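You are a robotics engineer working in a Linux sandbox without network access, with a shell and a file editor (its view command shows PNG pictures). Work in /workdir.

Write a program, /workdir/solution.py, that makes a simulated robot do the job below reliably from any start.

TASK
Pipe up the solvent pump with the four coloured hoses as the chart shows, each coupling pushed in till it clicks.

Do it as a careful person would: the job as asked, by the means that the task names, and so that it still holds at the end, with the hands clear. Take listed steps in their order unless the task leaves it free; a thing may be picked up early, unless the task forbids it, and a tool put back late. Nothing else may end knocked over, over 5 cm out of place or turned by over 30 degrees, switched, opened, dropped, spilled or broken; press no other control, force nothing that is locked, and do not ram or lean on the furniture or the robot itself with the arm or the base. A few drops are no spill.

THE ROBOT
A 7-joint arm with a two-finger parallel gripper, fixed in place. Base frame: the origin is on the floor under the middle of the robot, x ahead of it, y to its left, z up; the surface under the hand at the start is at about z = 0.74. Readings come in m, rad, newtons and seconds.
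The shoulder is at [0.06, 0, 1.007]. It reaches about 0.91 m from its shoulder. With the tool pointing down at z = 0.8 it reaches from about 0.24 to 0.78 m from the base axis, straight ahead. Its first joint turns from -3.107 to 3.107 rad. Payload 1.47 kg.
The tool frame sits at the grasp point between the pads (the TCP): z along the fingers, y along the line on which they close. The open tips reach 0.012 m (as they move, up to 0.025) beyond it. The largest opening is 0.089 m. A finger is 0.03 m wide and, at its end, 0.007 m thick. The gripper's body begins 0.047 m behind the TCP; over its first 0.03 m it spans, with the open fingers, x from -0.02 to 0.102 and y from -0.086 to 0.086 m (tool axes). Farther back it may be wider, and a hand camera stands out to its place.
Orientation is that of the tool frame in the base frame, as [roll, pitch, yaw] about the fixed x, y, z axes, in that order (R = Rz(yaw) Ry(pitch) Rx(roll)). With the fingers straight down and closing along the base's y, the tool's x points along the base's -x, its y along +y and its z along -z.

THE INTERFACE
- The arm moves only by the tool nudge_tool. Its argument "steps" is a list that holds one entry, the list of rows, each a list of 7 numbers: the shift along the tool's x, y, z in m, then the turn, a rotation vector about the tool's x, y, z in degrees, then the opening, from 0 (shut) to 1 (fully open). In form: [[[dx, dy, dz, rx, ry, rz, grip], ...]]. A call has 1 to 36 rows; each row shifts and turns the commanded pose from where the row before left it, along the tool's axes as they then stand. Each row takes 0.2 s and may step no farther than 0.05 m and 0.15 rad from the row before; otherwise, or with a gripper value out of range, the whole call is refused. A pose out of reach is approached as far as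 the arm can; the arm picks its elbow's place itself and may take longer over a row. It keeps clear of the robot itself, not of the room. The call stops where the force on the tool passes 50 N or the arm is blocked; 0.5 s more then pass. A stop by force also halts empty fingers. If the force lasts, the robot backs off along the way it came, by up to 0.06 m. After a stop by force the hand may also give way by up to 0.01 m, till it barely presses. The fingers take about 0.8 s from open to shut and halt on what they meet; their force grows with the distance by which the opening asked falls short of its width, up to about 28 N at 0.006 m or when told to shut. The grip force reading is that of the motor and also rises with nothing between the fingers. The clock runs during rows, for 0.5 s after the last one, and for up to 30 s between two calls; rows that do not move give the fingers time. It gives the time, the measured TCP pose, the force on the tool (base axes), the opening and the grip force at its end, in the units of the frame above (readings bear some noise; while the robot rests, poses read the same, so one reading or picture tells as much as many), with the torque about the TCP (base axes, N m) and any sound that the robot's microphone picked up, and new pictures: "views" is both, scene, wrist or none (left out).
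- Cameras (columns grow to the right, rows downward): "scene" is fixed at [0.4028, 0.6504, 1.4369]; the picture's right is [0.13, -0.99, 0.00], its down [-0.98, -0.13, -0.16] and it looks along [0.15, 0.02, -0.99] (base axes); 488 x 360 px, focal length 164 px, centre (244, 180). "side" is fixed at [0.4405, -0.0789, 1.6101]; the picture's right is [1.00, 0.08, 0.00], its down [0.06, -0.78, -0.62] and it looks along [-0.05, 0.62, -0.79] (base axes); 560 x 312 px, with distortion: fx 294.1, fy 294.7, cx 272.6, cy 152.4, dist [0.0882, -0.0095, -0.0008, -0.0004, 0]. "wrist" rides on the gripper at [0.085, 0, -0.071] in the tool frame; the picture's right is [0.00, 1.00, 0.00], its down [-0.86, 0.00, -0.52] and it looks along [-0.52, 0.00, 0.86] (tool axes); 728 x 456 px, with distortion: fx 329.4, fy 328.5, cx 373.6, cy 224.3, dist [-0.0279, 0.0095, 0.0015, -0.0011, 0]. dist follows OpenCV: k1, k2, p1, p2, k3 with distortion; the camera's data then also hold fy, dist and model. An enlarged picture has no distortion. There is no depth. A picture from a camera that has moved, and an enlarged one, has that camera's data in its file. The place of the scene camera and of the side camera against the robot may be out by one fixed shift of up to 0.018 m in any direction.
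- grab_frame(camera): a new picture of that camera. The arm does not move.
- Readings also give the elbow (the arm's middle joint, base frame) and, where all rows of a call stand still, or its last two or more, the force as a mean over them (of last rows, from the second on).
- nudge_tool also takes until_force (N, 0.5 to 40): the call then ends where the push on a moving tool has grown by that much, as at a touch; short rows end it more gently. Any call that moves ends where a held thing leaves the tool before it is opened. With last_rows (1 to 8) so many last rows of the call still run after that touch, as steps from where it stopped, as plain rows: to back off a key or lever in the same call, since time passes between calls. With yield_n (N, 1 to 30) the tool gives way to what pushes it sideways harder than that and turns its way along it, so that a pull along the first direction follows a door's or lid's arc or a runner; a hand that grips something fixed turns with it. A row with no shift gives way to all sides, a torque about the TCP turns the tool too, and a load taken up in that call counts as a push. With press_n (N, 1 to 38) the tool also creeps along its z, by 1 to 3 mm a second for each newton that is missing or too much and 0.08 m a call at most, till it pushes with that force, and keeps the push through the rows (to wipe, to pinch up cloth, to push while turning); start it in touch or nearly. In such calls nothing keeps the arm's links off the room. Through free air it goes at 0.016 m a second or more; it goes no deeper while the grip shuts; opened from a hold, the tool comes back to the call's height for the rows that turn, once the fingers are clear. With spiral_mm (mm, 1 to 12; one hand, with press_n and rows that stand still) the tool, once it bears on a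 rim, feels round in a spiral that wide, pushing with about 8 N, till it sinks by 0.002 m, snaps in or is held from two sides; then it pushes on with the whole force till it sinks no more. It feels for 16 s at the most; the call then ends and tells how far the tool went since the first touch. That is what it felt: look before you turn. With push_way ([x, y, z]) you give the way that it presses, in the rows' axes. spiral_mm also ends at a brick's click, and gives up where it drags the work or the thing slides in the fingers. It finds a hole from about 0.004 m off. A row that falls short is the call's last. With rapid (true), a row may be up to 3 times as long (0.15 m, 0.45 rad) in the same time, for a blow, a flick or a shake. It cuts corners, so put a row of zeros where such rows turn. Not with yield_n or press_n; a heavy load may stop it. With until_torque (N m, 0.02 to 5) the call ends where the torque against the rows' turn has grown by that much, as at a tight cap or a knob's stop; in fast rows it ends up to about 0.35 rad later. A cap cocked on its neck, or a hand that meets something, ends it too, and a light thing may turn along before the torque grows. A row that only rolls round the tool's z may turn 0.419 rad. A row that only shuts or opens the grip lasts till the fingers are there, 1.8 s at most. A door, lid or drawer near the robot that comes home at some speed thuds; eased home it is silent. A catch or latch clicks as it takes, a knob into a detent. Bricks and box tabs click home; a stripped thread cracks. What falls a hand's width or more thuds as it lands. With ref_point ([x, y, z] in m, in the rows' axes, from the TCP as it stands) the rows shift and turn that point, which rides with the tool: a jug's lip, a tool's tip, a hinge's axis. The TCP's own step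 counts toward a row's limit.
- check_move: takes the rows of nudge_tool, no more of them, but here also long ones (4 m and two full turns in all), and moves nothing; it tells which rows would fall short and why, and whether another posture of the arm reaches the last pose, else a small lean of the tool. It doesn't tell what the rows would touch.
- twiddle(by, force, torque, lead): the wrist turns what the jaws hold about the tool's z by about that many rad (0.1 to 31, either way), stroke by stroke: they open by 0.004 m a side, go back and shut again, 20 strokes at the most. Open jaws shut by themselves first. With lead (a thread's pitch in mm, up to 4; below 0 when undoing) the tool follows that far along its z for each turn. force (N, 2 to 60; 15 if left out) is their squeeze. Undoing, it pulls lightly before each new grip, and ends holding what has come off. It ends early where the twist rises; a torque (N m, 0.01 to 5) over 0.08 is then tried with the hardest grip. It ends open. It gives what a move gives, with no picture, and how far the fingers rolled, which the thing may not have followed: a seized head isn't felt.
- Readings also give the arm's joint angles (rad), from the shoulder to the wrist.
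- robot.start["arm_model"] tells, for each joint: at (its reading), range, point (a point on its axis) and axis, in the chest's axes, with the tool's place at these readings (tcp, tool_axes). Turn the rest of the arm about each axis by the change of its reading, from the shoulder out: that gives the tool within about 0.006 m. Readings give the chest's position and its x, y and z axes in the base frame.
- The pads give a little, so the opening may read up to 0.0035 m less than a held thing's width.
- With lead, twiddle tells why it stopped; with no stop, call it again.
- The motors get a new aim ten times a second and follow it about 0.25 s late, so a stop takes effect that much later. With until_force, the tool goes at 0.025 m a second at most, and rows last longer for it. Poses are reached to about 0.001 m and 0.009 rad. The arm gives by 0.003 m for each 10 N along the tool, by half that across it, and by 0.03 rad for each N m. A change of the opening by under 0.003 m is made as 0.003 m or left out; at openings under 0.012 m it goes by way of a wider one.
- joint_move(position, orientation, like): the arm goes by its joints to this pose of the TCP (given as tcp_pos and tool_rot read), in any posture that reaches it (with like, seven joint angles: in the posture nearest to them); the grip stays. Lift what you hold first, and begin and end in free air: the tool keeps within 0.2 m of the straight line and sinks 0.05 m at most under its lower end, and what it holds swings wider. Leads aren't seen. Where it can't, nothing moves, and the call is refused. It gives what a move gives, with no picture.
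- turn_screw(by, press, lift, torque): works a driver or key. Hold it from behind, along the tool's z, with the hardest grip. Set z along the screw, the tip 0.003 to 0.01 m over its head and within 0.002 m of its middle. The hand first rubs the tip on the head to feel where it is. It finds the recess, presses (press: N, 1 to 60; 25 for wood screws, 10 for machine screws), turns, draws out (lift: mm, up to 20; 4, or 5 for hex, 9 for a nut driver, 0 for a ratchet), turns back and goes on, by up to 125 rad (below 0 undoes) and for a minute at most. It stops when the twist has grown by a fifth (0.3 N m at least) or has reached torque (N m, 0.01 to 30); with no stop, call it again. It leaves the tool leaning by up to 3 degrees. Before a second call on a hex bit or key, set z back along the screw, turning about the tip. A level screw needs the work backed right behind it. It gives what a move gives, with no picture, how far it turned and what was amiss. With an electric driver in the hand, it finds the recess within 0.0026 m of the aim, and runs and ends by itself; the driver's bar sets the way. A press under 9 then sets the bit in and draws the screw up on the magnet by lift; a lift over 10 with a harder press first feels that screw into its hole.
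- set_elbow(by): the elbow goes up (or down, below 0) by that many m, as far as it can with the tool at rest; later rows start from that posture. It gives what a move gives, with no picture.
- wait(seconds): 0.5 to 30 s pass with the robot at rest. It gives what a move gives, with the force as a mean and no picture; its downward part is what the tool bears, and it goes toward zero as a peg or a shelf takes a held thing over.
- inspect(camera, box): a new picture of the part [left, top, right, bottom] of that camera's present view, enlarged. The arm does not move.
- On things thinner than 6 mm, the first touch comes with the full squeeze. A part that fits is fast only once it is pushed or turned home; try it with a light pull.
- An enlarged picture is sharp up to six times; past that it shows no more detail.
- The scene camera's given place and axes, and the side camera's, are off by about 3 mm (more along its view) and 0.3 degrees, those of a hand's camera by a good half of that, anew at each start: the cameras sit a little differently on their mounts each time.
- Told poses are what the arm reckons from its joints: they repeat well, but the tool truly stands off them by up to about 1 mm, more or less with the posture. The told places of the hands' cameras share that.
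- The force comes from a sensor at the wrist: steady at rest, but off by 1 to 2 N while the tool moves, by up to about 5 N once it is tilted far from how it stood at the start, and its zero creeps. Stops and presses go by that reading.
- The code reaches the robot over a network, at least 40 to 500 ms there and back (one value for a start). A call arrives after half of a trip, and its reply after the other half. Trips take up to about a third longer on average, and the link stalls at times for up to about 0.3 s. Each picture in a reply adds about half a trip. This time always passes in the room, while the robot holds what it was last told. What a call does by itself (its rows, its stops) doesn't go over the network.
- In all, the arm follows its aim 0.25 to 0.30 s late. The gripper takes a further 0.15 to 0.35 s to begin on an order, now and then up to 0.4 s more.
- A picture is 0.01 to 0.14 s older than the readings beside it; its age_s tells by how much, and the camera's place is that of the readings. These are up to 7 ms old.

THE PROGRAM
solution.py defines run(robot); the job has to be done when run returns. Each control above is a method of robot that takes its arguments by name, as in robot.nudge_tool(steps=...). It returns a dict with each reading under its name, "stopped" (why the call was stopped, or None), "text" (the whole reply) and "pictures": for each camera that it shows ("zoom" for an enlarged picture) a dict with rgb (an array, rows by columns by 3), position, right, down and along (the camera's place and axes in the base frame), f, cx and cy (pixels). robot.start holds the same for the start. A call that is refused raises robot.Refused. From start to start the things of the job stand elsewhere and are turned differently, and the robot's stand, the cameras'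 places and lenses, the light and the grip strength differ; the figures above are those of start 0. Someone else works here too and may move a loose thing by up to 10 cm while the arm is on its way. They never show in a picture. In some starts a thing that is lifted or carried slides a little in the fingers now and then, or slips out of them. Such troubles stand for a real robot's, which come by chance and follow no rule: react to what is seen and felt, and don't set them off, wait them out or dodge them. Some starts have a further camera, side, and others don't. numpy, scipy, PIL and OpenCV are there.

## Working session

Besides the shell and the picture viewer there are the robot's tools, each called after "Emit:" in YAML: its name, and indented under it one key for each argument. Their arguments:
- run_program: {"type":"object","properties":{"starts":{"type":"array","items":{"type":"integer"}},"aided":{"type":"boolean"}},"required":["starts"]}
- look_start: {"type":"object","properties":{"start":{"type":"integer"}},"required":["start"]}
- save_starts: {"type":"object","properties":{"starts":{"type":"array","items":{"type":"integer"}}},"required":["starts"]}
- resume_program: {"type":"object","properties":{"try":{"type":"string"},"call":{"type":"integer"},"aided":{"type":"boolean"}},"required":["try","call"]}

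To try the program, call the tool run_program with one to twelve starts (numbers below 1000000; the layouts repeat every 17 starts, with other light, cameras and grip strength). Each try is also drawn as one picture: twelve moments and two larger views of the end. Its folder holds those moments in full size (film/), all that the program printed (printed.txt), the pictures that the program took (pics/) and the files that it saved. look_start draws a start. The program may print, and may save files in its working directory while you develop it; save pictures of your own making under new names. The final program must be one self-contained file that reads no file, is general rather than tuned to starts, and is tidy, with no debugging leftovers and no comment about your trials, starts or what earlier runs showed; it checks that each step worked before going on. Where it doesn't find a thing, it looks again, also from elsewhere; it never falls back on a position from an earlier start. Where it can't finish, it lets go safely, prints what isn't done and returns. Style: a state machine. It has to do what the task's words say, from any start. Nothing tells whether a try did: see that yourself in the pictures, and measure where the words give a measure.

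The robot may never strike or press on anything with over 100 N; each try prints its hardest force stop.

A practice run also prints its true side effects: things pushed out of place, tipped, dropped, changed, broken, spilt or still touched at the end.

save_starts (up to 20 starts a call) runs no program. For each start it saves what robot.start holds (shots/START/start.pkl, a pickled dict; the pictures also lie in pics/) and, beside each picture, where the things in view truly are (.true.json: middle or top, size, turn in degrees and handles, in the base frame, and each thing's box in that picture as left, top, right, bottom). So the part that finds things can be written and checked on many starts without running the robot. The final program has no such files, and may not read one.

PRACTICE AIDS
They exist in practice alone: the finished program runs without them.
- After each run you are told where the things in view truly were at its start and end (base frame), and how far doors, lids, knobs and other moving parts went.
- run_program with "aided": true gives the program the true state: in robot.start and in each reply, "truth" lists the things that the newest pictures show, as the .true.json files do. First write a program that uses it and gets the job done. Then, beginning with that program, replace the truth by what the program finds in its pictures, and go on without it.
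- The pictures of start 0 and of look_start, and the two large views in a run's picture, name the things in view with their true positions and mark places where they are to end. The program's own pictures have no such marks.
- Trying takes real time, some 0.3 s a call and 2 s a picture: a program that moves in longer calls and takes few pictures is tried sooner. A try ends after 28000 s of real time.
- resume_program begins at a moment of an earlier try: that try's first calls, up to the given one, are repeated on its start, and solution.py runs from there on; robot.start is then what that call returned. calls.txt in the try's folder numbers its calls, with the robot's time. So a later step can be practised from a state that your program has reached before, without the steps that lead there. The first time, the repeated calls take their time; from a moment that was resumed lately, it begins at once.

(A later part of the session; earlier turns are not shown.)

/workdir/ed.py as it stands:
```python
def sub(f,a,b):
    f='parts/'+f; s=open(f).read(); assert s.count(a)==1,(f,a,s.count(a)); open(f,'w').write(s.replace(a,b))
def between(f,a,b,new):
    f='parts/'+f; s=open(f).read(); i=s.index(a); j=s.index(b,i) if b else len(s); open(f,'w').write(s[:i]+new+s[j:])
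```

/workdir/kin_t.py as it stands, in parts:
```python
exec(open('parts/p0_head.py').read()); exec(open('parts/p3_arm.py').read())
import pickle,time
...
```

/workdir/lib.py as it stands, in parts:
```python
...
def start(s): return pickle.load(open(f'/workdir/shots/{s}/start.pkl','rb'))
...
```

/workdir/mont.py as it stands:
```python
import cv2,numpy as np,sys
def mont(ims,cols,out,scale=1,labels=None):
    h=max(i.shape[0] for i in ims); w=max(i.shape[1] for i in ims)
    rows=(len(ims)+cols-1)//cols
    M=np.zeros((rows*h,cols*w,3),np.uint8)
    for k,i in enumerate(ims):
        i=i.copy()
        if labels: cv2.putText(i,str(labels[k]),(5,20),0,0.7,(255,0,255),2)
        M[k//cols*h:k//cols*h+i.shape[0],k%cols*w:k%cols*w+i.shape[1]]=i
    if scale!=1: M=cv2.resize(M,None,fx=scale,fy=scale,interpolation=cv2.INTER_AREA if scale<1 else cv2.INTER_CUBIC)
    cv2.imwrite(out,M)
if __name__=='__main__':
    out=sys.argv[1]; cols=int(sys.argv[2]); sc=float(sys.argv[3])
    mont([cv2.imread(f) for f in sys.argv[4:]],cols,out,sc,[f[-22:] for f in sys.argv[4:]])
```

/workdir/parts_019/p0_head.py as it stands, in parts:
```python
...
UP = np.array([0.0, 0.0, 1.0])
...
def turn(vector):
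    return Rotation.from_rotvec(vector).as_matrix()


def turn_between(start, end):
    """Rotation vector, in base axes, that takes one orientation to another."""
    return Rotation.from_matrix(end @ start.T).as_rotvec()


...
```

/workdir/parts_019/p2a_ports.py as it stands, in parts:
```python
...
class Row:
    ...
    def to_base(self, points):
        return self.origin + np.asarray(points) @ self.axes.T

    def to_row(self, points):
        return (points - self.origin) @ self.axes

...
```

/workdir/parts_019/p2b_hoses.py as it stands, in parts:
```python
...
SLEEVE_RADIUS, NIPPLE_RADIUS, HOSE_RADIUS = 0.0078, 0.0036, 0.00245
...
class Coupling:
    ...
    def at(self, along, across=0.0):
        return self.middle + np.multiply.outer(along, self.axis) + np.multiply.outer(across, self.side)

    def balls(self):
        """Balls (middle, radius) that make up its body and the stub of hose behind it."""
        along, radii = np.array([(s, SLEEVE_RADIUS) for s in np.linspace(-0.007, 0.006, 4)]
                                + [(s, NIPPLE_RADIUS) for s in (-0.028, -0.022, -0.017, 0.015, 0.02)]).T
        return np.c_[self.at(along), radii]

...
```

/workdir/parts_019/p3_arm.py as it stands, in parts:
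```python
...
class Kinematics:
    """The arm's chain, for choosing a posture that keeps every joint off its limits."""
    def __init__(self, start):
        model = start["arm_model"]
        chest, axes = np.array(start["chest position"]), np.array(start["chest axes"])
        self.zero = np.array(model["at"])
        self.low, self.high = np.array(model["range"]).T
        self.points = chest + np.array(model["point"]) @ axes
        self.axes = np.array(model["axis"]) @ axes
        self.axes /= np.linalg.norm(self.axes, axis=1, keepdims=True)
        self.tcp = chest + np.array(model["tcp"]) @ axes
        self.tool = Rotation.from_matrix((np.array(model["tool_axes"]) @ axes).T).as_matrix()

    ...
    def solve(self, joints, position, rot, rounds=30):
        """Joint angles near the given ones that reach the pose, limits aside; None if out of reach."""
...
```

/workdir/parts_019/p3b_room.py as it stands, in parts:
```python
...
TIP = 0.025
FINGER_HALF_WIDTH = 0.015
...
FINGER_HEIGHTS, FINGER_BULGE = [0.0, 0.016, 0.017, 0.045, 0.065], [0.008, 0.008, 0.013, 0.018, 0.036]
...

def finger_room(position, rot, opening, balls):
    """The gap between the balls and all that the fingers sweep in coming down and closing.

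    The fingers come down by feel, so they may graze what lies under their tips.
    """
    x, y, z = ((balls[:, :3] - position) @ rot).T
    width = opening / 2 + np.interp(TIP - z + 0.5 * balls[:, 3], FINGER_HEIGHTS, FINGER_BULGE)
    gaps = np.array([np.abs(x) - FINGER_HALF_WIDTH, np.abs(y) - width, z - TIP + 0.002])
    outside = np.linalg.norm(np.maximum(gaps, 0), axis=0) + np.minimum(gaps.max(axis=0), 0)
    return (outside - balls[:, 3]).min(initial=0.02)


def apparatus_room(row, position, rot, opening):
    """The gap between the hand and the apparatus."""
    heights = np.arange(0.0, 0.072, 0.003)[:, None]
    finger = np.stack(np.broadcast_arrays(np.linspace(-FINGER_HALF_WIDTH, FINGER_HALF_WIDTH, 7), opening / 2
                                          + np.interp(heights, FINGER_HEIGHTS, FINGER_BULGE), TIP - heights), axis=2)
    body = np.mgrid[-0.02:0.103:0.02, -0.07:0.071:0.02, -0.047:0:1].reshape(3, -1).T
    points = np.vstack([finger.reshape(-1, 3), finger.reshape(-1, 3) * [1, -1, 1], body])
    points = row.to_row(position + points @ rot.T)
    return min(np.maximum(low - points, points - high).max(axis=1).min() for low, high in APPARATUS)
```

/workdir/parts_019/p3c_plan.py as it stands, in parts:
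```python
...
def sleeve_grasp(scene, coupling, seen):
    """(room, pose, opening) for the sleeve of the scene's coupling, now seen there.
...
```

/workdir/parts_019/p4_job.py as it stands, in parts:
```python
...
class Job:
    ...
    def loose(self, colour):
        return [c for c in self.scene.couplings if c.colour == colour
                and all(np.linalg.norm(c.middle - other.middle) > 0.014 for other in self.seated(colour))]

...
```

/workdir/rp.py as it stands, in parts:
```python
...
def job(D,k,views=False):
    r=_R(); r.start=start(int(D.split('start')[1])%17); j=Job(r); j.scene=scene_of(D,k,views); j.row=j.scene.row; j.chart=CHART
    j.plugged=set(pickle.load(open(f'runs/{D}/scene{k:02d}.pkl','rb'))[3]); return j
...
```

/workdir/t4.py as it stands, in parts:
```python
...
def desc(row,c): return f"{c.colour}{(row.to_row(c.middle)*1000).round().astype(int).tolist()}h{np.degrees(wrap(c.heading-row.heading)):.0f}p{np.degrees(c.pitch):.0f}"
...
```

```bash
cd /workdir && cat > t10.py <<'P'
from lib import *
import re
def moves(D):
    out=[]
    for l in open(f'runs/{D}/moves.txt'):
        m=re.match(r'(\d+) (\w+) (\S+) (\[.*?\]) (\[.*?\]) (\[.*?\]) (\S+) (\[.*?\])',l)
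        out.append((int(m[1]),m[2],np.array(eval(m[4])),Rotation.from_euler('xyz',eval(m[5])).as_matrix(),np.array(eval(m[8]))))
    return out
def elbow(ch,q):
    turns = Rotation.from_rotvec(ch.axes * (q - ch.zero)[:, None]).as_matrix()
    rot, shift, points = np.eye(3), np.zeros(3), []
    for point, axis, own in zip(ch.points, ch.axes, turns):
        points.append(rot @ point + shift); rot = rot @ own; shift = points[-1] - rot @ point
    S,E,W=points[1],points[3],points[5]
    n=(W-S)/np.linalg.norm(W-S); u=UP-n*(n@UP); u/=np.linalg.norm(u); v=np.cross(n,u)
    return np.arctan2((E-S)@v,(E-S)@u),E
if __name__=='__main__':
  D=sys.argv[1]; ch=Kinematics(start(int(D.split('start')[1])%17)); M=moves(D)
  for a,b in zip(M,M[1:]):
    if not int(sys.argv[2])<=b[0]<=int(sys.argv[3]) or b[1]!='nudge_tool' or np.abs(b[4]-a[4]).max()<0.15: continue
    q=a[4]; sw=turn_between(a[3],b[3])
    for s in np.linspace(0,1,10)[1:]:
        q=ch.solve(q,a[2]+s*(b[2]-a[2]),turn(s*sw)@a[3])
        if q is None: break
    if q is None: continue
    print(b[0],b[2].round(2),'swivel',round(elbow(ch,a[4])[0],2),'->',round(elbow(ch,b[4])[0],2),'model',round(elbow(ch,q)[0],2),'elbow z',round(elbow(ch,a[4])[1][2],2),round(elbow(ch,b[4])[1][2],2),b[4].round(2),(q-b[4]).round(2))
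P
python3 t10.py 019_start60 300 400; ls cache | wc -l
```

```text
300 [ 0.3  -0.26  1.04] swivel -1.27 -> -0.89 model -0.88 elbow z 1.16 1.23 [ 1.07  0.82 -2.26  2.21  0.6   1.54  1.73] [ 0.   -0.01 -0.    0.   -0.   -0.    0.  ]
302 [ 0.43 -0.13  0.98] swivel -0.89 -> -1.1 model -1.11 elbow z 1.23 1.19 [ 1.    0.95 -1.75  1.87  0.59  1.79  2.19] [ 0.    0.01 -0.    0.    0.    0.   -0.  ]
304 [ 0.3  -0.01  1.07] swivel -1.1 -> -1.52 model -1.5 elbow z 1.19 1.13 [ 1.71  1.29 -2.54  2.35  0.63  1.96  2.15] [ 0.02 -0.01 -0.    0.   -0.01 -0.01  0.01]
306 [0.43 0.11 0.98] swivel -1.52 -> -1.41 model -1.41 elbow z 1.13 1.13 [ 1.43  1.18 -1.89  1.83  0.87  2.11  2.54] [ 0.  0. -0.  0.  0. -0.  0.]
308 [0.3  0.24 1.04] swivel -1.41 -> -1.97 model -1.89 elbow z 1.13 1.05 [ 2.01  1.57 -2.39  2.15  1.04  2.22  2.81] [ 0.06 -0.05  0.03  0.01 -0.03 -0.06  0.04]
310 [ 0.43 -0.2   0.87] swivel -1.97 -> -1.25 model -1.23 elbow z 1.05 1.13 [ 1.    1.18 -1.78  2.32  1.21  1.44  1.81] [ 0.   -0.02  0.    0.   -0.01 -0.01  0.01]
312 [ 0.43 -0.14  0.85] swivel -1.25 -> -1.28 model -1.29 elbow z 1.13 1.11 [ 1.2   1.23 -1.76  2.43  1.26  1.42  1.91] [-0.    0.01 -0.    0.    0.01  0.01 -0.  ]
320 [ 0.43 -0.14  1.11] swivel -1.3 -> -1.29 model -1.3 elbow z 1.1 1.2 [ 1.09  0.97 -2.19  1.85  0.78  1.88  2.05] [-0.01  0.01 -0.    0.    0.01  0.01 -0.01]
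321 [0.4  0.08 1.11] swivel -1.29 -> -1.74 model -1.74 elbow z 1.2 1.13 [ 1.5   1.28 -2.38  1.94  0.9   2.15  2.36] [ 0. -0.  0. -0. -0. -0.  0.]
322 [0.4  0.08 1.03] swivel -1.74 -> -1.76 model -1.76 elbow z 1.13 1.08 [ 1.57  1.44 -2.29  2.17  1.    2.06  2.34] [-0.  0. -0. -0.  0.  0. -0.]
323 [0.38 0.05 0.96] swivel -1.76 -> -1.76 model -1.75 elbow z 1.08 1.04 [ 1.63  1.57 -2.19  2.41  1.08  1.98  2.25] [ 0.01 -0.01  0.    0.   -0.   -0.01  0.  ]
324 [0.34 0.02 0.91] swivel -1.76 -> -1.74 model -1.75 elbow z 1.04 1.01 [ 1.71  1.66 -2.12  2.62  1.13  1.92  2.17] [-0.    0.01 -0.   -0.    0.    0.01 -0.  ]
325 [0.31 0.02 0.86] swivel -1.74 -> -1.71 model -1.77 elbow z 1.01 0.99 [ 1.87  1.7  -1.99  2.79  1.22  1.84  2.2 ] [-0.03  0.05 -0.   -0.01  0.02  0.05 -0.02]
326 [0.44 0.01 0.82] swivel -1.71 -> -1.66 model -1.66 elbow z 0.99 1.0 [ 1.51  1.61 -1.76  2.43  1.46  1.73  2.21] [-0. -0.  0. -0. -0. -0.  0.]
343 [0.37 0.01 1.01] swivel -1.65 -> -1.72 model -1.7 elbow z 1.02 1.07 [ 1.5   1.48 -2.31  2.34  0.95  2.    2.13] [ 0.02 -0.02  0.    0.   -0.01 -0.02  0.01]
344 [0.3  0.24 1.04] swivel -1.72 -> -2.19 model -2.2 elbow z 1.07 1.01 [ 1.86  1.69 -2.48  2.13  1.1   2.38  2.73] [-0.01  0.   -0.   -0.    0.    0.01 -0.  ]
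346 [0.43 0.11 0.98] swivel -2.19 -> -1.7 model -1.7 elbow z 1.01 1.08 [ 1.32  1.4  -2.01  1.79  1.    2.3   2.41] [ 0. -0.  0. -0. -0. -0.  0.]
348 [ 0.3  -0.01  1.07] swivel -1.7 -> -1.77 model -1.76 elbow z 1.08 1.09 [ 1.5   1.42 -2.54  2.32  0.71  2.09  2.  ] [ 0.01 -0.    0.    0.   -0.   -0.01  0.01]
350 [ 0.43 -0.13  0.98] swivel -1.77 -> -1.39 model -1.38 elbow z 1.09 1.13 [ 0.92  1.18 -1.86  1.83  0.74  1.94  2.04] [ 0.   -0.01  0.    0.   -0.   -0.01  0.  ]
352 [ 0.3  -0.26  1.04] swivel -1.39 -> -1.15 model -1.14 elbow z 1.13 1.19 [ 0.87  1.   -2.22  2.18  0.74  1.68  1.58] [ 0.01 -0.01 -0.    0.   -0.01 -0.01  0.01]
354 [0.26 0.12 0.89] swivel -1.15 -> -2.14 model -1.93 elbow z 1.19 0.9 [ 2.13  2.05 -2.17  2.76  1.16  2.23  1.34] [ 0.14 -0.18  0.04  0.02 -0.04 -0.18  0.09]
356 [0.31 0.11 0.86] swivel -2.14 -> -1.9 model -2.08 elbow z 0.9 0.94 [ 2.08  1.86 -1.97  2.7   1.3   1.99  1.3 ] [-0.08  0.16 -0.04 -0.01  0.05  0.16 -0.04]
358 [0.32 0.11 0.81] swivel -1.9 -> -2.05 model -1.91 elbow z 0.94 0.89 [ 2.12  2.04 -1.8   2.76  1.53  2.09  1.34] [ 0.03 -0.14  0.01  0.   -0.05 -0.13  0.01]
361 [0.32 0.11 0.87] swivel -2.07 -> -1.81 model -2.04 elbow z 0.88 0.97 [ 2.09  1.76 -2.    2.7   1.25  1.92  1.31] [-0.11  0.21 -0.04 -0.01  0.07  0.21 -0.06]
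362 [0.31 0.11 1.01] swivel -1.81 -> -1.76 model -1.78 elbow z 0.97 1.06 [ 1.92  1.52 -2.37  2.4   0.88  2.03  1.27] [-0.01  0.01 -0.   -0.    0.    0.01 -0.01]
363 [0.3  0.24 1.04] swivel -1.76 -> -2.29 model -2.29 elbow z 1.06 1.0 [ 1.78  1.75 -2.52  2.12  1.13  2.46  2.68] [ 0. -0.  0.  0. -0. -0.  0.]
365 [0.43 0.11 0.98] swivel -2.29 -> -1.81 model -1.81 elbow z 1.0 1.06 [ 1.28  1.48 -2.07  1.78  1.03  2.37  2.37] [-0. -0.  0.  0. -0. -0. -0.]
367 [ 0.3  -0.01  1.07] swivel -1.81 -> -1.86 model -1.86 elbow z 1.06 1.08 [ 1.43  1.47 -2.55  2.31  0.72  2.14  1.94] [ 0.01 -0.   -0.    0.   -0.   -0.    0.  ]
369 [ 0.43 -0.13  0.98] swivel -1.86 -> -1.5 model -1.5 elbow z 1.08 1.11 [ 0.89  1.27 -1.9   1.83  0.79  2.    1.98] [-0.  0.  0. -0. -0.  0. -0.]
371 [ 0.3  -0.26  1.04] swivel -1.5 -> -1.25 model -1.24 elbow z 1.11 1.18 [ 0.81  1.07 -2.22  2.18  0.79  1.73  1.53] [ 0. -0.  0.  0. -0. -0.  0.]
376 [0.26 0.12 0.89] swivel -1.37 -> -2.14 model -1.64 elbow z 1.13 0.9 [ 2.13  2.04 -2.18  2.74  1.14  2.23  1.33] [ 0.29 -0.41  0.06  0.04 -0.12 -0.42  0.21]
378 [0.31 0.11 0.86] swivel -2.14 -> -1.9 model -2.08 elbow z 0.9 0.95 [ 2.08  1.85 -1.96  2.7   1.3   1.99  1.31] [-0.08  0.17 -0.04 -0.01  0.05  0.16 -0.04]
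380 [0.31 0.11 0.81] swivel -1.9 -> -2.05 model -1.9 elbow z 0.95 0.89 [ 2.12  2.03 -1.8   2.76  1.53  2.08  1.34] [ 0.04 -0.14  0.01  0.   -0.05 -0.13  0.01]
383 [0.31 0.11 0.87] swivel -2.06 -> -1.81 model -2.04 elbow z 0.88 0.97 [ 2.09  1.76 -2.    2.7   1.25  1.92  1.31] [-0.11  0.21 -0.04 -0.01  0.07  0.21 -0.06]
384 [0.31 0.11 1.01] swivel -1.81 -> -1.76 model -1.77 elbow z 0.97 1.06 [ 1.92  1.52 -2.37  2.41  0.88  2.03  1.27] [-0.01  0.01 -0.   -0.    0.    0.01 -0.01]
385 [0.3  0.24 1.04] swivel -1.76 -> -2.3 model -2.29 elbow z 1.06 1.0 [ 1.78  1.75 -2.53  2.13  1.13  2.46  2.68] [ 0. -0.  0.  0. -0. -0.  0.]
387 [0.43 0.11 0.98] swivel -2.3 -> -1.8 model -1.8 elbow z 1.0 1.06 [ 1.28  1.48 -2.07  1.79  1.03  2.36  2.36] [-0.  0. -0. -0.  0.  0. -0.]
389 [ 0.3  -0.01  1.07] swivel -1.8 -> -1.86 model -1.85 elbow z 1.06 1.08 [ 1.43  1.47 -2.55  2.32  0.72  2.14  1.94] [ 0.01 -0.01  0.    0.   -0.   -0.    0.  ]
391 [ 0.43 -0.13  0.98] swivel -1.86 -> -1.5 model -1.49 elbow z 1.08 1.11 [ 0.89  1.26 -1.9   1.82  0.79  2.    1.99] [ 0. -0. -0.  0. -0. -0. -0.]
393 [ 0.3  -0.26  1.04] swivel -1.5 -> -1.25 model -1.24 elbow z 1.11 1.18 [ 0.81  1.07 -2.22  2.17  0.79  1.74  1.54] [ 0.01 -0.01 -0.    0.   -0.01 -0.01  0.01]
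395 [0.3  0.07 0.86] swivel -1.25 -> -1.76 model -1.72 elbow z 1.18 0.98 [ 2.08  1.74 -2.03  2.8   1.19  1.88  1.18] [ 0.02 -0.03  0.    0.   -0.01 -0.03  0.01]
396 [0.3  0.07 0.81] swivel -1.76 -> -2.01 model -1.77 elbow z 0.98 0.89 [ 2.11  2.01 -1.79  2.86  1.49  2.05  1.19] [ 0.06 -0.23 -0.    0.01 -0.07 -0.22  0.03]
399 [0.3  0.07 0.86] swivel -2.04 -> -1.74 model -2.02 elbow z 0.88 0.98 [ 2.09  1.73 -2.02  2.8   1.2   1.87  1.18] [-0.13  0.24 -0.03 -0.02  0.07  0.24 -0.08]
400 [0.3  0.07 1.01] swivel -1.74 -> -1.71 model -1.72 elbow z 0.98 1.07 [ 1.91  1.5  -2.42  2.48  0.8   1.99  1.14] [-0.  0. -0. -0.  0.  0. -0.]
67
```

```bash
cd /workdir && cat > t11.py <<'P'
from t10 import *
for D in sorted(glob.glob('runs/01[69]_*')):
    D=D[5:]; ch=Kinematics(start(int(D.split('start')[1])%17)); M=moves(D)
    sw=np.array([abs(elbow(ch,m[4])[0]) for m in M]); ez=np.array([elbow(ch,m[4])[1][2] for m in M])
    print(D,'max swivel %.2f, min elbow z %.2f, j2 max %.2f'%(sw.max(),ez.min(),max(abs(m[4][1]) for m in M)), 'joint moves',sum(m[1]=='joint_move' for m in M))
    for a,b in zip(M,M[1:]):
        if b[1]!='nudge_tool' or abs(b[4][6])<3.0 or np.abs(b[4]-a[4]).max()<0.05: continue
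        q=a[4]; s_=turn_between(a[3],b[3])
        for s in np.linspace(0,1,10)[1:]:
            q=ch.solve(q,a[2]+s*(b[2]-a[2]),turn(s*s_)@a[3])
            if q is None: break
        if q is not None and abs(q[6])>3.07: print('   ',b[0],b[2].round(2),b[4].round(2),'model',q.round(2))
P
python3 t11.py; ls cache | wc -l
```

```text
016_start1 max swivel 2.14, min elbow z 1.00, j2 max 1.74 joint moves 32
    170 [0.41 0.07 0.82] [ 0.6  -0.12 -0.43  2.65 -0.09  0.61  3.06] model [ 0.92 -0.15 -0.75  2.65 -0.18  0.61  3.12]
    171 [0.44 0.05 0.82] [-1.3  -0.17  1.44  2.54  0.28  0.64  3.05] model [ 0.57 -0.03 -0.45  2.55 -0.02  0.61  3.27]
    297 [ 0.3  -0.06  1.04] [ 0.28 -0.89 -0.34  2.49 -0.26  1.51 -3.06] model [ 0.01 -0.84 -0.17  2.5  -0.13  1.47 -3.23]
016_start10 max swivel 1.37, min elbow z 1.07, j2 max 1.33 joint moves 145
016_start11 max swivel 2.46, min elbow z 0.88, j2 max 2.06 joint moves 42
016_start13 max swivel 1.30, min elbow z 1.14, j2 max 1.07 joint moves 92
    479 [0.58 0.27 0.85] [ 1.35  0.94 -1.21  1.65  0.94  1.23  3.06] model [ 1.33  0.9  -1.16  1.66  0.89  1.2   3.09]
    480 [0.47 0.26 1.01] [ 1.8   1.02 -1.86  1.8   0.97  1.69  3.02] model [ 1.91  0.68 -1.7   1.84  0.68  1.44  3.21]
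016_start15 max swivel 2.37, min elbow z 1.08, j2 max 1.28 joint moves 52
016_start2 max swivel 1.74, min elbow z 1.08, j2 max 1.43 joint moves 94
016_start3 max swivel 1.92, min elbow z 1.04, j2 max 1.59 joint moves 60
016_start4 max swivel 1.07, min elbow z 1.12, j2 max 1.11 joint moves 92
    251 [ 0.52 -0.05  1.01] [-1.79  0.27  1.82  1.97 -0.28  1.24 -3.01] model [-1.01 -0.09  0.89  1.98  0.07  1.21 -3.29]
    401 [0.52 0.08 1.01] [ 1.67  0.3  -1.66  1.9   0.32  1.32  3.06] model [ 1.62 -0.04 -1.44  1.91 -0.04  1.27  3.34]
016_start8 max swivel 1.22, min elbow z 1.14, j2 max 1.07 joint moves 65
    197 [ 0.52 -0.01  0.8 ] [-0.8   0.35  0.77  2.24 -0.4   0.69  3.01] model [-0.92  0.41  0.9   2.23 -0.5   0.72  3.08]
    204 [ 0.53 -0.04  0.82] [-0.59  0.27  0.51  2.2  -0.21  0.72  3.07] model [-0.6   0.28  0.52  2.2  -0.21  0.72  3.07]
    205 [ 0.54 -0.06  0.82] [-0.23  0.26  0.12  2.17 -0.05  0.71  3.06] model [-0.58  0.29  0.48  2.17 -0.21  0.72  3.18]
    206 [ 0.55 -0.06  0.79] [-0.18  0.36  0.07  2.13 -0.05  0.65  3.06] model [-0.22  0.37  0.11  2.13 -0.07  0.65  3.08]
016_start9 max swivel 2.37, min elbow z 0.89, j2 max 2.07 joint moves 57
    25 [0.43 0.11 0.98] [ 1.4   0.14 -1.22  1.92  0.19  1.59 -3.03] model [ 1.53  0.23 -1.41  1.92  0.26  1.61 -3.1 ]
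    157 [0.43 0.11 0.98] [ 1.42  0.14 -1.25  1.92  0.19  1.6  -3.03] model [ 1.52  0.23 -1.4   1.91  0.26  1.62 -3.1 ]
    167 [ 0.43 -0.13  0.98] [-1.46  0.22  1.29  1.89 -0.26  1.62  3.05] model [-1.5   0.25  1.34  1.89 -0.29  1.62  3.07]
    455 [ 0.43 -0.13  0.98] [-1.46  0.22  1.28  1.89 -0.26  1.61  3.05] model [-1.5   0.25  1.34  1.89 -0.29  1.62  3.07]
019_start34 max swivel 2.05, min elbow z 1.04, j2 max 1.45 joint moves 74
019_start36 max swivel 1.33, min elbow z 1.10, j2 max 1.22 joint moves 112
019_start39 max swivel 1.51, min elbow z 1.08, j2 max 1.32 joint moves 36
    369 [0.54 0.1  0.82] [-2.51 -0.31  2.71  2.14  0.18  0.73 -3.06] model [-2.14 -0.41  2.32  2.13  0.42  0.77 -3.23]
    370 [0.55 0.1  0.79] [-2.64 -0.4   2.84  2.09  0.18  0.67 -3.06] model [-2.55 -0.42  2.74  2.09  0.25  0.68 -3.11]
019_start40 max swivel 1.03, min elbow z 1.09, j2 max 1.19 joint moves 90
019_start41 max swivel 1.98, min elbow z 1.02, j2 max 1.61 joint moves 54
019_start43 max swivel 2.37, min elbow z 0.87, j2 max 2.05 joint moves 65
    22 [0.43 0.11 0.98] [ 1.4   0.15 -1.23  1.92  0.2   1.6  -3.04] model [ 1.51  0.23 -1.38  1.91  0.26  1.62 -3.1 ]
    76 [0.43 0.11 0.98] [ 1.38  0.15 -1.21  1.91  0.2   1.6  -3.04] model [ 1.5   0.24 -1.38  1.91  0.27  1.62 -3.11]
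    581 [ 0.37 -0.07  1.01] [-3.02  0.62  2.85  2.46 -0.17  1.24  3.07] model [-2.52  0.79  2.49  2.44 -0.46  1.34  3.35]
019_start44 max swivel 1.48, min elbow z 1.06, j2 max 1.44 joint moves 120
019_start46 max swivel 2.07, min elbow z 0.88, j2 max 2.05 joint moves 80
    396 [ 0.49 -0.    0.82] [-0.62  0.14  0.61  2.38 -0.13  0.65 -3.05] model [ 1.06  0.23 -1.06  2.37  0.33  0.68 -3.38]
    545 [0.48 0.21 0.98] [-1.96 -0.53  2.09  1.55  0.51  1.76 -3.06] model [-1.93 -0.56  2.03  1.54  0.54  1.78 -3.08]
019_start48 max swivel 1.38, min elbow z 1.11, j2 max 1.16 joint moves 56
    189 [0.52 0.06 0.82] [ 0.96  0.33 -0.84  2.22  0.38  0.72 -3.06] model [ 1.08  0.39 -0.97  2.22  0.48  0.75 -3.13]
    190 [0.54 0.05 0.82] [ 0.14  0.26 -0.05  2.18  0.03  0.7  -3.07] model [ 0.86  0.36 -0.78  2.17  0.38  0.75 -3.32]
    191 [0.55 0.05 0.79] [ 0.14  0.37 -0.04  2.13  0.03  0.64 -3.07] model [ 0.14  0.37 -0.05  2.13  0.04  0.65 -3.08]
    290 [ 0.54 -0.01  0.82] [ 0.26  0.26 -0.27  2.19  0.1   0.7   3.06] model [-0.78  0.35  0.79  2.18 -0.38  0.74  3.4 ]
019_start49 max swivel 1.37, min elbow z 1.08, j2 max 1.26 joint moves 48
019_start50 max swivel 1.12, min elbow z 1.10, j2 max 1.21 joint moves 259
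    106 [0.57 0.01 0.82] [ 0.62  0.4  -0.63  2.07  0.33  0.77 -3.06] model [ 0.81  0.48 -0.84  2.06  0.48  0.81 -3.17]
    107 [ 0.59 -0.    0.82] [-0.22  0.4   0.23  1.98 -0.13  0.78 -3.06] model [ 0.51  0.46 -0.56  1.97  0.33  0.8  -3.37]
    347 [0.52 0.05 1.01] [-0.56 -0.06  0.66  1.98  0.04  1.21 -3.06] model [-1.39 -0.33  1.36  1.97  0.33  1.26 -3.29]
019_start60 max swivel 2.44, min elbow z 0.88, j2 max 2.06 joint moves 69
    25 [0.43 0.11 0.98] [ 1.42  0.13 -1.25  1.92  0.18  1.59 -3.02] model [ 1.54  0.22 -1.41  1.92  0.25  1.61 -3.09]
    42 [ 0.43 -0.13  0.98] [-1.45  0.21  1.27  1.89 -0.26  1.62  3.05] model [-1.49  0.25  1.33  1.89 -0.29  1.63  3.07]
    159 [ 0.43 -0.13  0.98] [-1.48  0.21  1.3   1.9  -0.26  1.61  3.05] model [-1.51  0.25  1.36  1.9  -0.29  1.62  3.08]
    437 [0.32 0.04 0.85] [ 1.77  2.05 -1.99  2.75  1.38  2.18  3.05] model [ 1.96  1.63 -1.94  2.78  1.25  1.76  3.15]
    457 [ 0.43 -0.13  0.98] [-1.47  0.21  1.29  1.9  -0.27  1.61  3.04] model [-1.5   0.25  1.34  1.9  -0.29  1.62  3.07]
    511 [0.29 0.01 0.89] [ 1.36  2.06 -2.24  2.8   1.23  2.47  3.06] model [ 1.41  2.   -2.23  2.81  1.22  2.4   3.09]
    533 [ 0.43 -0.13  0.98] [-1.47  0.22  1.3   1.9  -0.26  1.61  3.05] model [-1.51  0.25  1.35  1.9  -0.29  1.62  3.07]
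74
```

```bash
cd /workdir && sleep 420; ls cache | wc -l; cat c1.log c2.log; pgrep -f rp.py
```

```text
183
5152
5155
5158
5159
```

```bash
cd /workdir && cat > t12.py <<'P'
# why is there no room at a coupling? draws the scene round it
from rp import *
col={'red':(0,0,220),'green':(0,150,0),'blue':(220,60,0),'yellow':(0,180,220)}
def draw(j,poses=(),res=0.0006,centre=None,size=(0.24,0.2)):
    sc=j.scene; c0=j.row.to_row(centre); W,H=int(size[0]/res),int(size[1]/res); im=np.full((H,W,3),235,np.uint8)
    px=lambda P:(lambda L:np.c_[(c0[1]-L[:,1])/res+W/2,(c0[0]-L[:,0])/res+H/2].astype(int))(sc.row.to_row(np.reshape(P,(-1,3))))
    a,b=px(j.row.to_base([[0,.269,0],[0,-.269,0]])); cv2.line(im,tuple(a.tolist()),tuple(b.tolist()),(0,0,0),1)
    for c,P in sc.hoses.items():
        for q,p in zip(px(P),P):
            h=p[2]-sc.row.table; cv2.circle(im,tuple(q.tolist()),int(.0025/res),col[c],-1 if h<.005 else 1 if h<0.012 else 2)
    for c in sc.couplings:
        a,b,d=[tuple(q.tolist()) for q in px(c.at(np.array([-.006,.006,.0225])))]; cv2.line(im,a,b,col[c.colour],int(.014/res)); cv2.line(im,a,d,(0,0,0),2)
    for (p,r),op in poses:
        for s in (1,-1):
            Q=px(p+np.array([[-.015,s*op/2,.025],[.015,s*op/2,.025],[.015,s*(op/2+.008),.025],[-.015,s*(op/2+.008),.025]])@r.T)
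            cv2.polylines(im,[Q.astype(np.int32)],True,(60,60,60),1)
    return im
if __name__=='__main__':
    ims=[];L=[]
    for a in sys.argv[1:]:
        D,k,colour=a.split(':'); j=job(D,int(k))
        for c in j.loose(colour)[:1]:
            room,pose,op=sleeve_grasp(j.scene,c,c); print(a,desc(j.row,c),round(room*1000,1),op,round((pose[0][2]-j.row.table)*1000,1))
            ims.append(draw(j,[(pose,op)],centre=c.middle,size=(.16,.16),res=.0005)); L.append(a[4:])
    mont(ims,6,'v/a.png',1,L)
P
python3 t12.py 019_start43:{4,5,6,7,8,9}:green 019_start60:9:yellow 019_start44:{8,9}:green 019_start34:6:yellow 019_start40:9:yellow 019_start46:8:yellow
```

```text
019_start43:4:green green[-74, 34, 8]h-20p0 -8.9 0.032 30.3
019_start43:5:green green[-100, -46, 9]h-57p-5 -4.4 0.022 27.7
019_start43:6:green green[-126, -19, 12]h-55p-7 -15.7 0.032 31.3
019_start43:7:green green[-106, -50, 8]h-58p-6 -3.7 0.027 27.6
019_start43:8:green green[-72, -35, 9]h-50p-7 -4.0 0.022 29.9
019_start43:9:green green[-63, -19, 9]h-35p-7 -7.0 0.032 31.9
019_start60:9:yellow yellow[-64, 46, 8]h19p0 -11.7 0.032 26.8
019_start44:8:green green[-92, 11, 9]h-6p-7 -2.4 0.022 28.4
019_start44:9:green green[-63, -5, 9]h-6p-4 -3.1 0.022 28.0
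019_start34:6:yellow yellow[-101, 19, 9]h22p-1 -1.1 0.027 31.5
019_start40:9:yellow yellow[-153, 54, 8]h61p0 -4.3 0.027 26.5
019_start46:8:yellow yellow[-78, -56, 8]h-30p-3 -0.5 0.022 31.2
```

View /workdir/v/a.png

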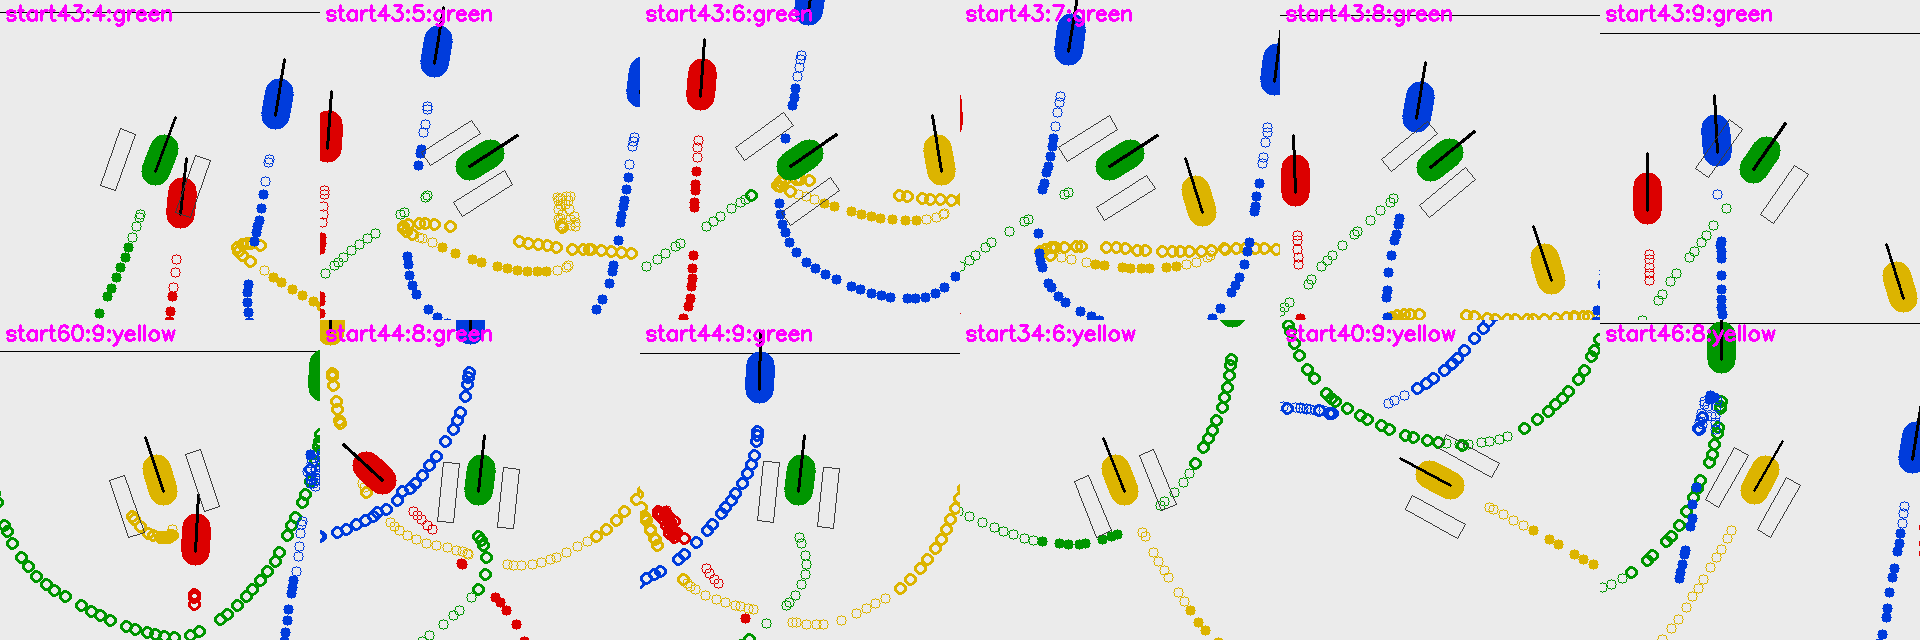

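```bash
cd /workdir && cat > e1.py <<'P'
from ed import *
# --- room
between('p3b_room.py','def finger_room','def apparatus_room','''def finger_room(position, rot, opening, balls):
    """The gap between the balls and all that the fingers sweep in coming down and closing.

    The fingers come down by feel, so they may graze what lies under their tips, and their backs may brush a hose.
    """
    x, y, z = ((balls[:, :3] - position) @ rot).T
    rooms = []
    for bulge in (np.interp(TIP - z + 0.5 * balls[:, 3], FINGER_HEIGHTS, FINGER_BULGE), FINGER_BULGE[0] - 0.002):
        gaps = np.array([np.abs(x) - FINGER_HALF_WIDTH, np.abs(y) - opening / 2 - bulge, z - TIP + 0.002])
        rooms.append(np.linalg.norm(np.maximum(gaps, 0), axis=0) + np.minimum(gaps.max(axis=0), 0) - balls[:, 3])
    brushing = np.minimum(np.maximum(rooms[0], 0.0005), rooms[1])
    return np.where(balls[:, 3] > HOSE_RADIUS, rooms[0], brushing).min(initial=0.02)


''')
sub('p3b_room.py','''    body = np.mgrid[-0.02:0.103:0.02, -0.07:0.071:0.02, -0.047:0:1].reshape(3, -1).T
    points = np.vstack([finger.reshape(-1, 3), finger.reshape(-1, 3) * [1, -1, 1], body])
''','''    knuckles = np.mgrid[-0.015:0.016:0.01, -0.066:0.067:0.011, -0.03:0:1].reshape(3, -1).T
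    body = np.mgrid[-0.02:0.103:0.02, -0.07:0.071:0.02, -0.047:0:1].reshape(3, -1).T
    points = np.vstack([finger.reshape(-1, 3), finger.reshape(-1, 3) * [1, -1, 1], knuckles, body])
''')
# --- posture
sub('p3_arm.py','''        self.low, self.high = np.array(model["range"]).T
''','''        self.low, self.high = np.array(model["range"]).T
        # with the upper arm sunk below level, the forearm comes too near the robot's own stand
        self.low[1], self.high[1] = -1.65, 1.65
''')
P
python3 e1.py; python3 t12.py 019_start43:{4,5,6,7,8,9}:green 019_start60:9:yellow 019_start44:{8,9}:green 019_start34:6:yellow 019_start40:9:yellow 019_start46:8:yellow
```

```text
019_start43:4:green green[-74, 34, 8]h-20p0 -8.9 0.032 30.3
019_start43:5:green green[-100, -46, 9]h-57p-5 0.5 0.032 29.7
019_start43:6:green green[-126, -19, 12]h-55p-7 -11.5 0.022 31.3
019_start43:7:green green[-106, -50, 8]h-58p-6 0.5 0.032 27.6
019_start43:8:green green[-72, -35, 9]h-50p-7 -4.0 0.022 29.9
019_start43:9:green green[-63, -19, 9]h-35p-7 -7.0 0.032 31.9
019_start60:9:yellow yellow[-64, 46, 8]h19p0 -4.3 0.022 30.8
019_start44:8:green green[-92, 11, 9]h-6p-7 0.5 0.027 28.4
019_start44:9:green green[-63, -5, 9]h-6p-4 0.5 0.027 28.0
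019_start34:6:yellow yellow[-101, 19, 9]h22p-1 -1.0 0.027 31.5
019_start40:9:yellow yellow[-153, 54, 8]h61p0 -2.0 0.022 26.5
019_start46:8:yellow yellow[-78, -56, 8]h-30p-3 0.5 0.032 27.2
```

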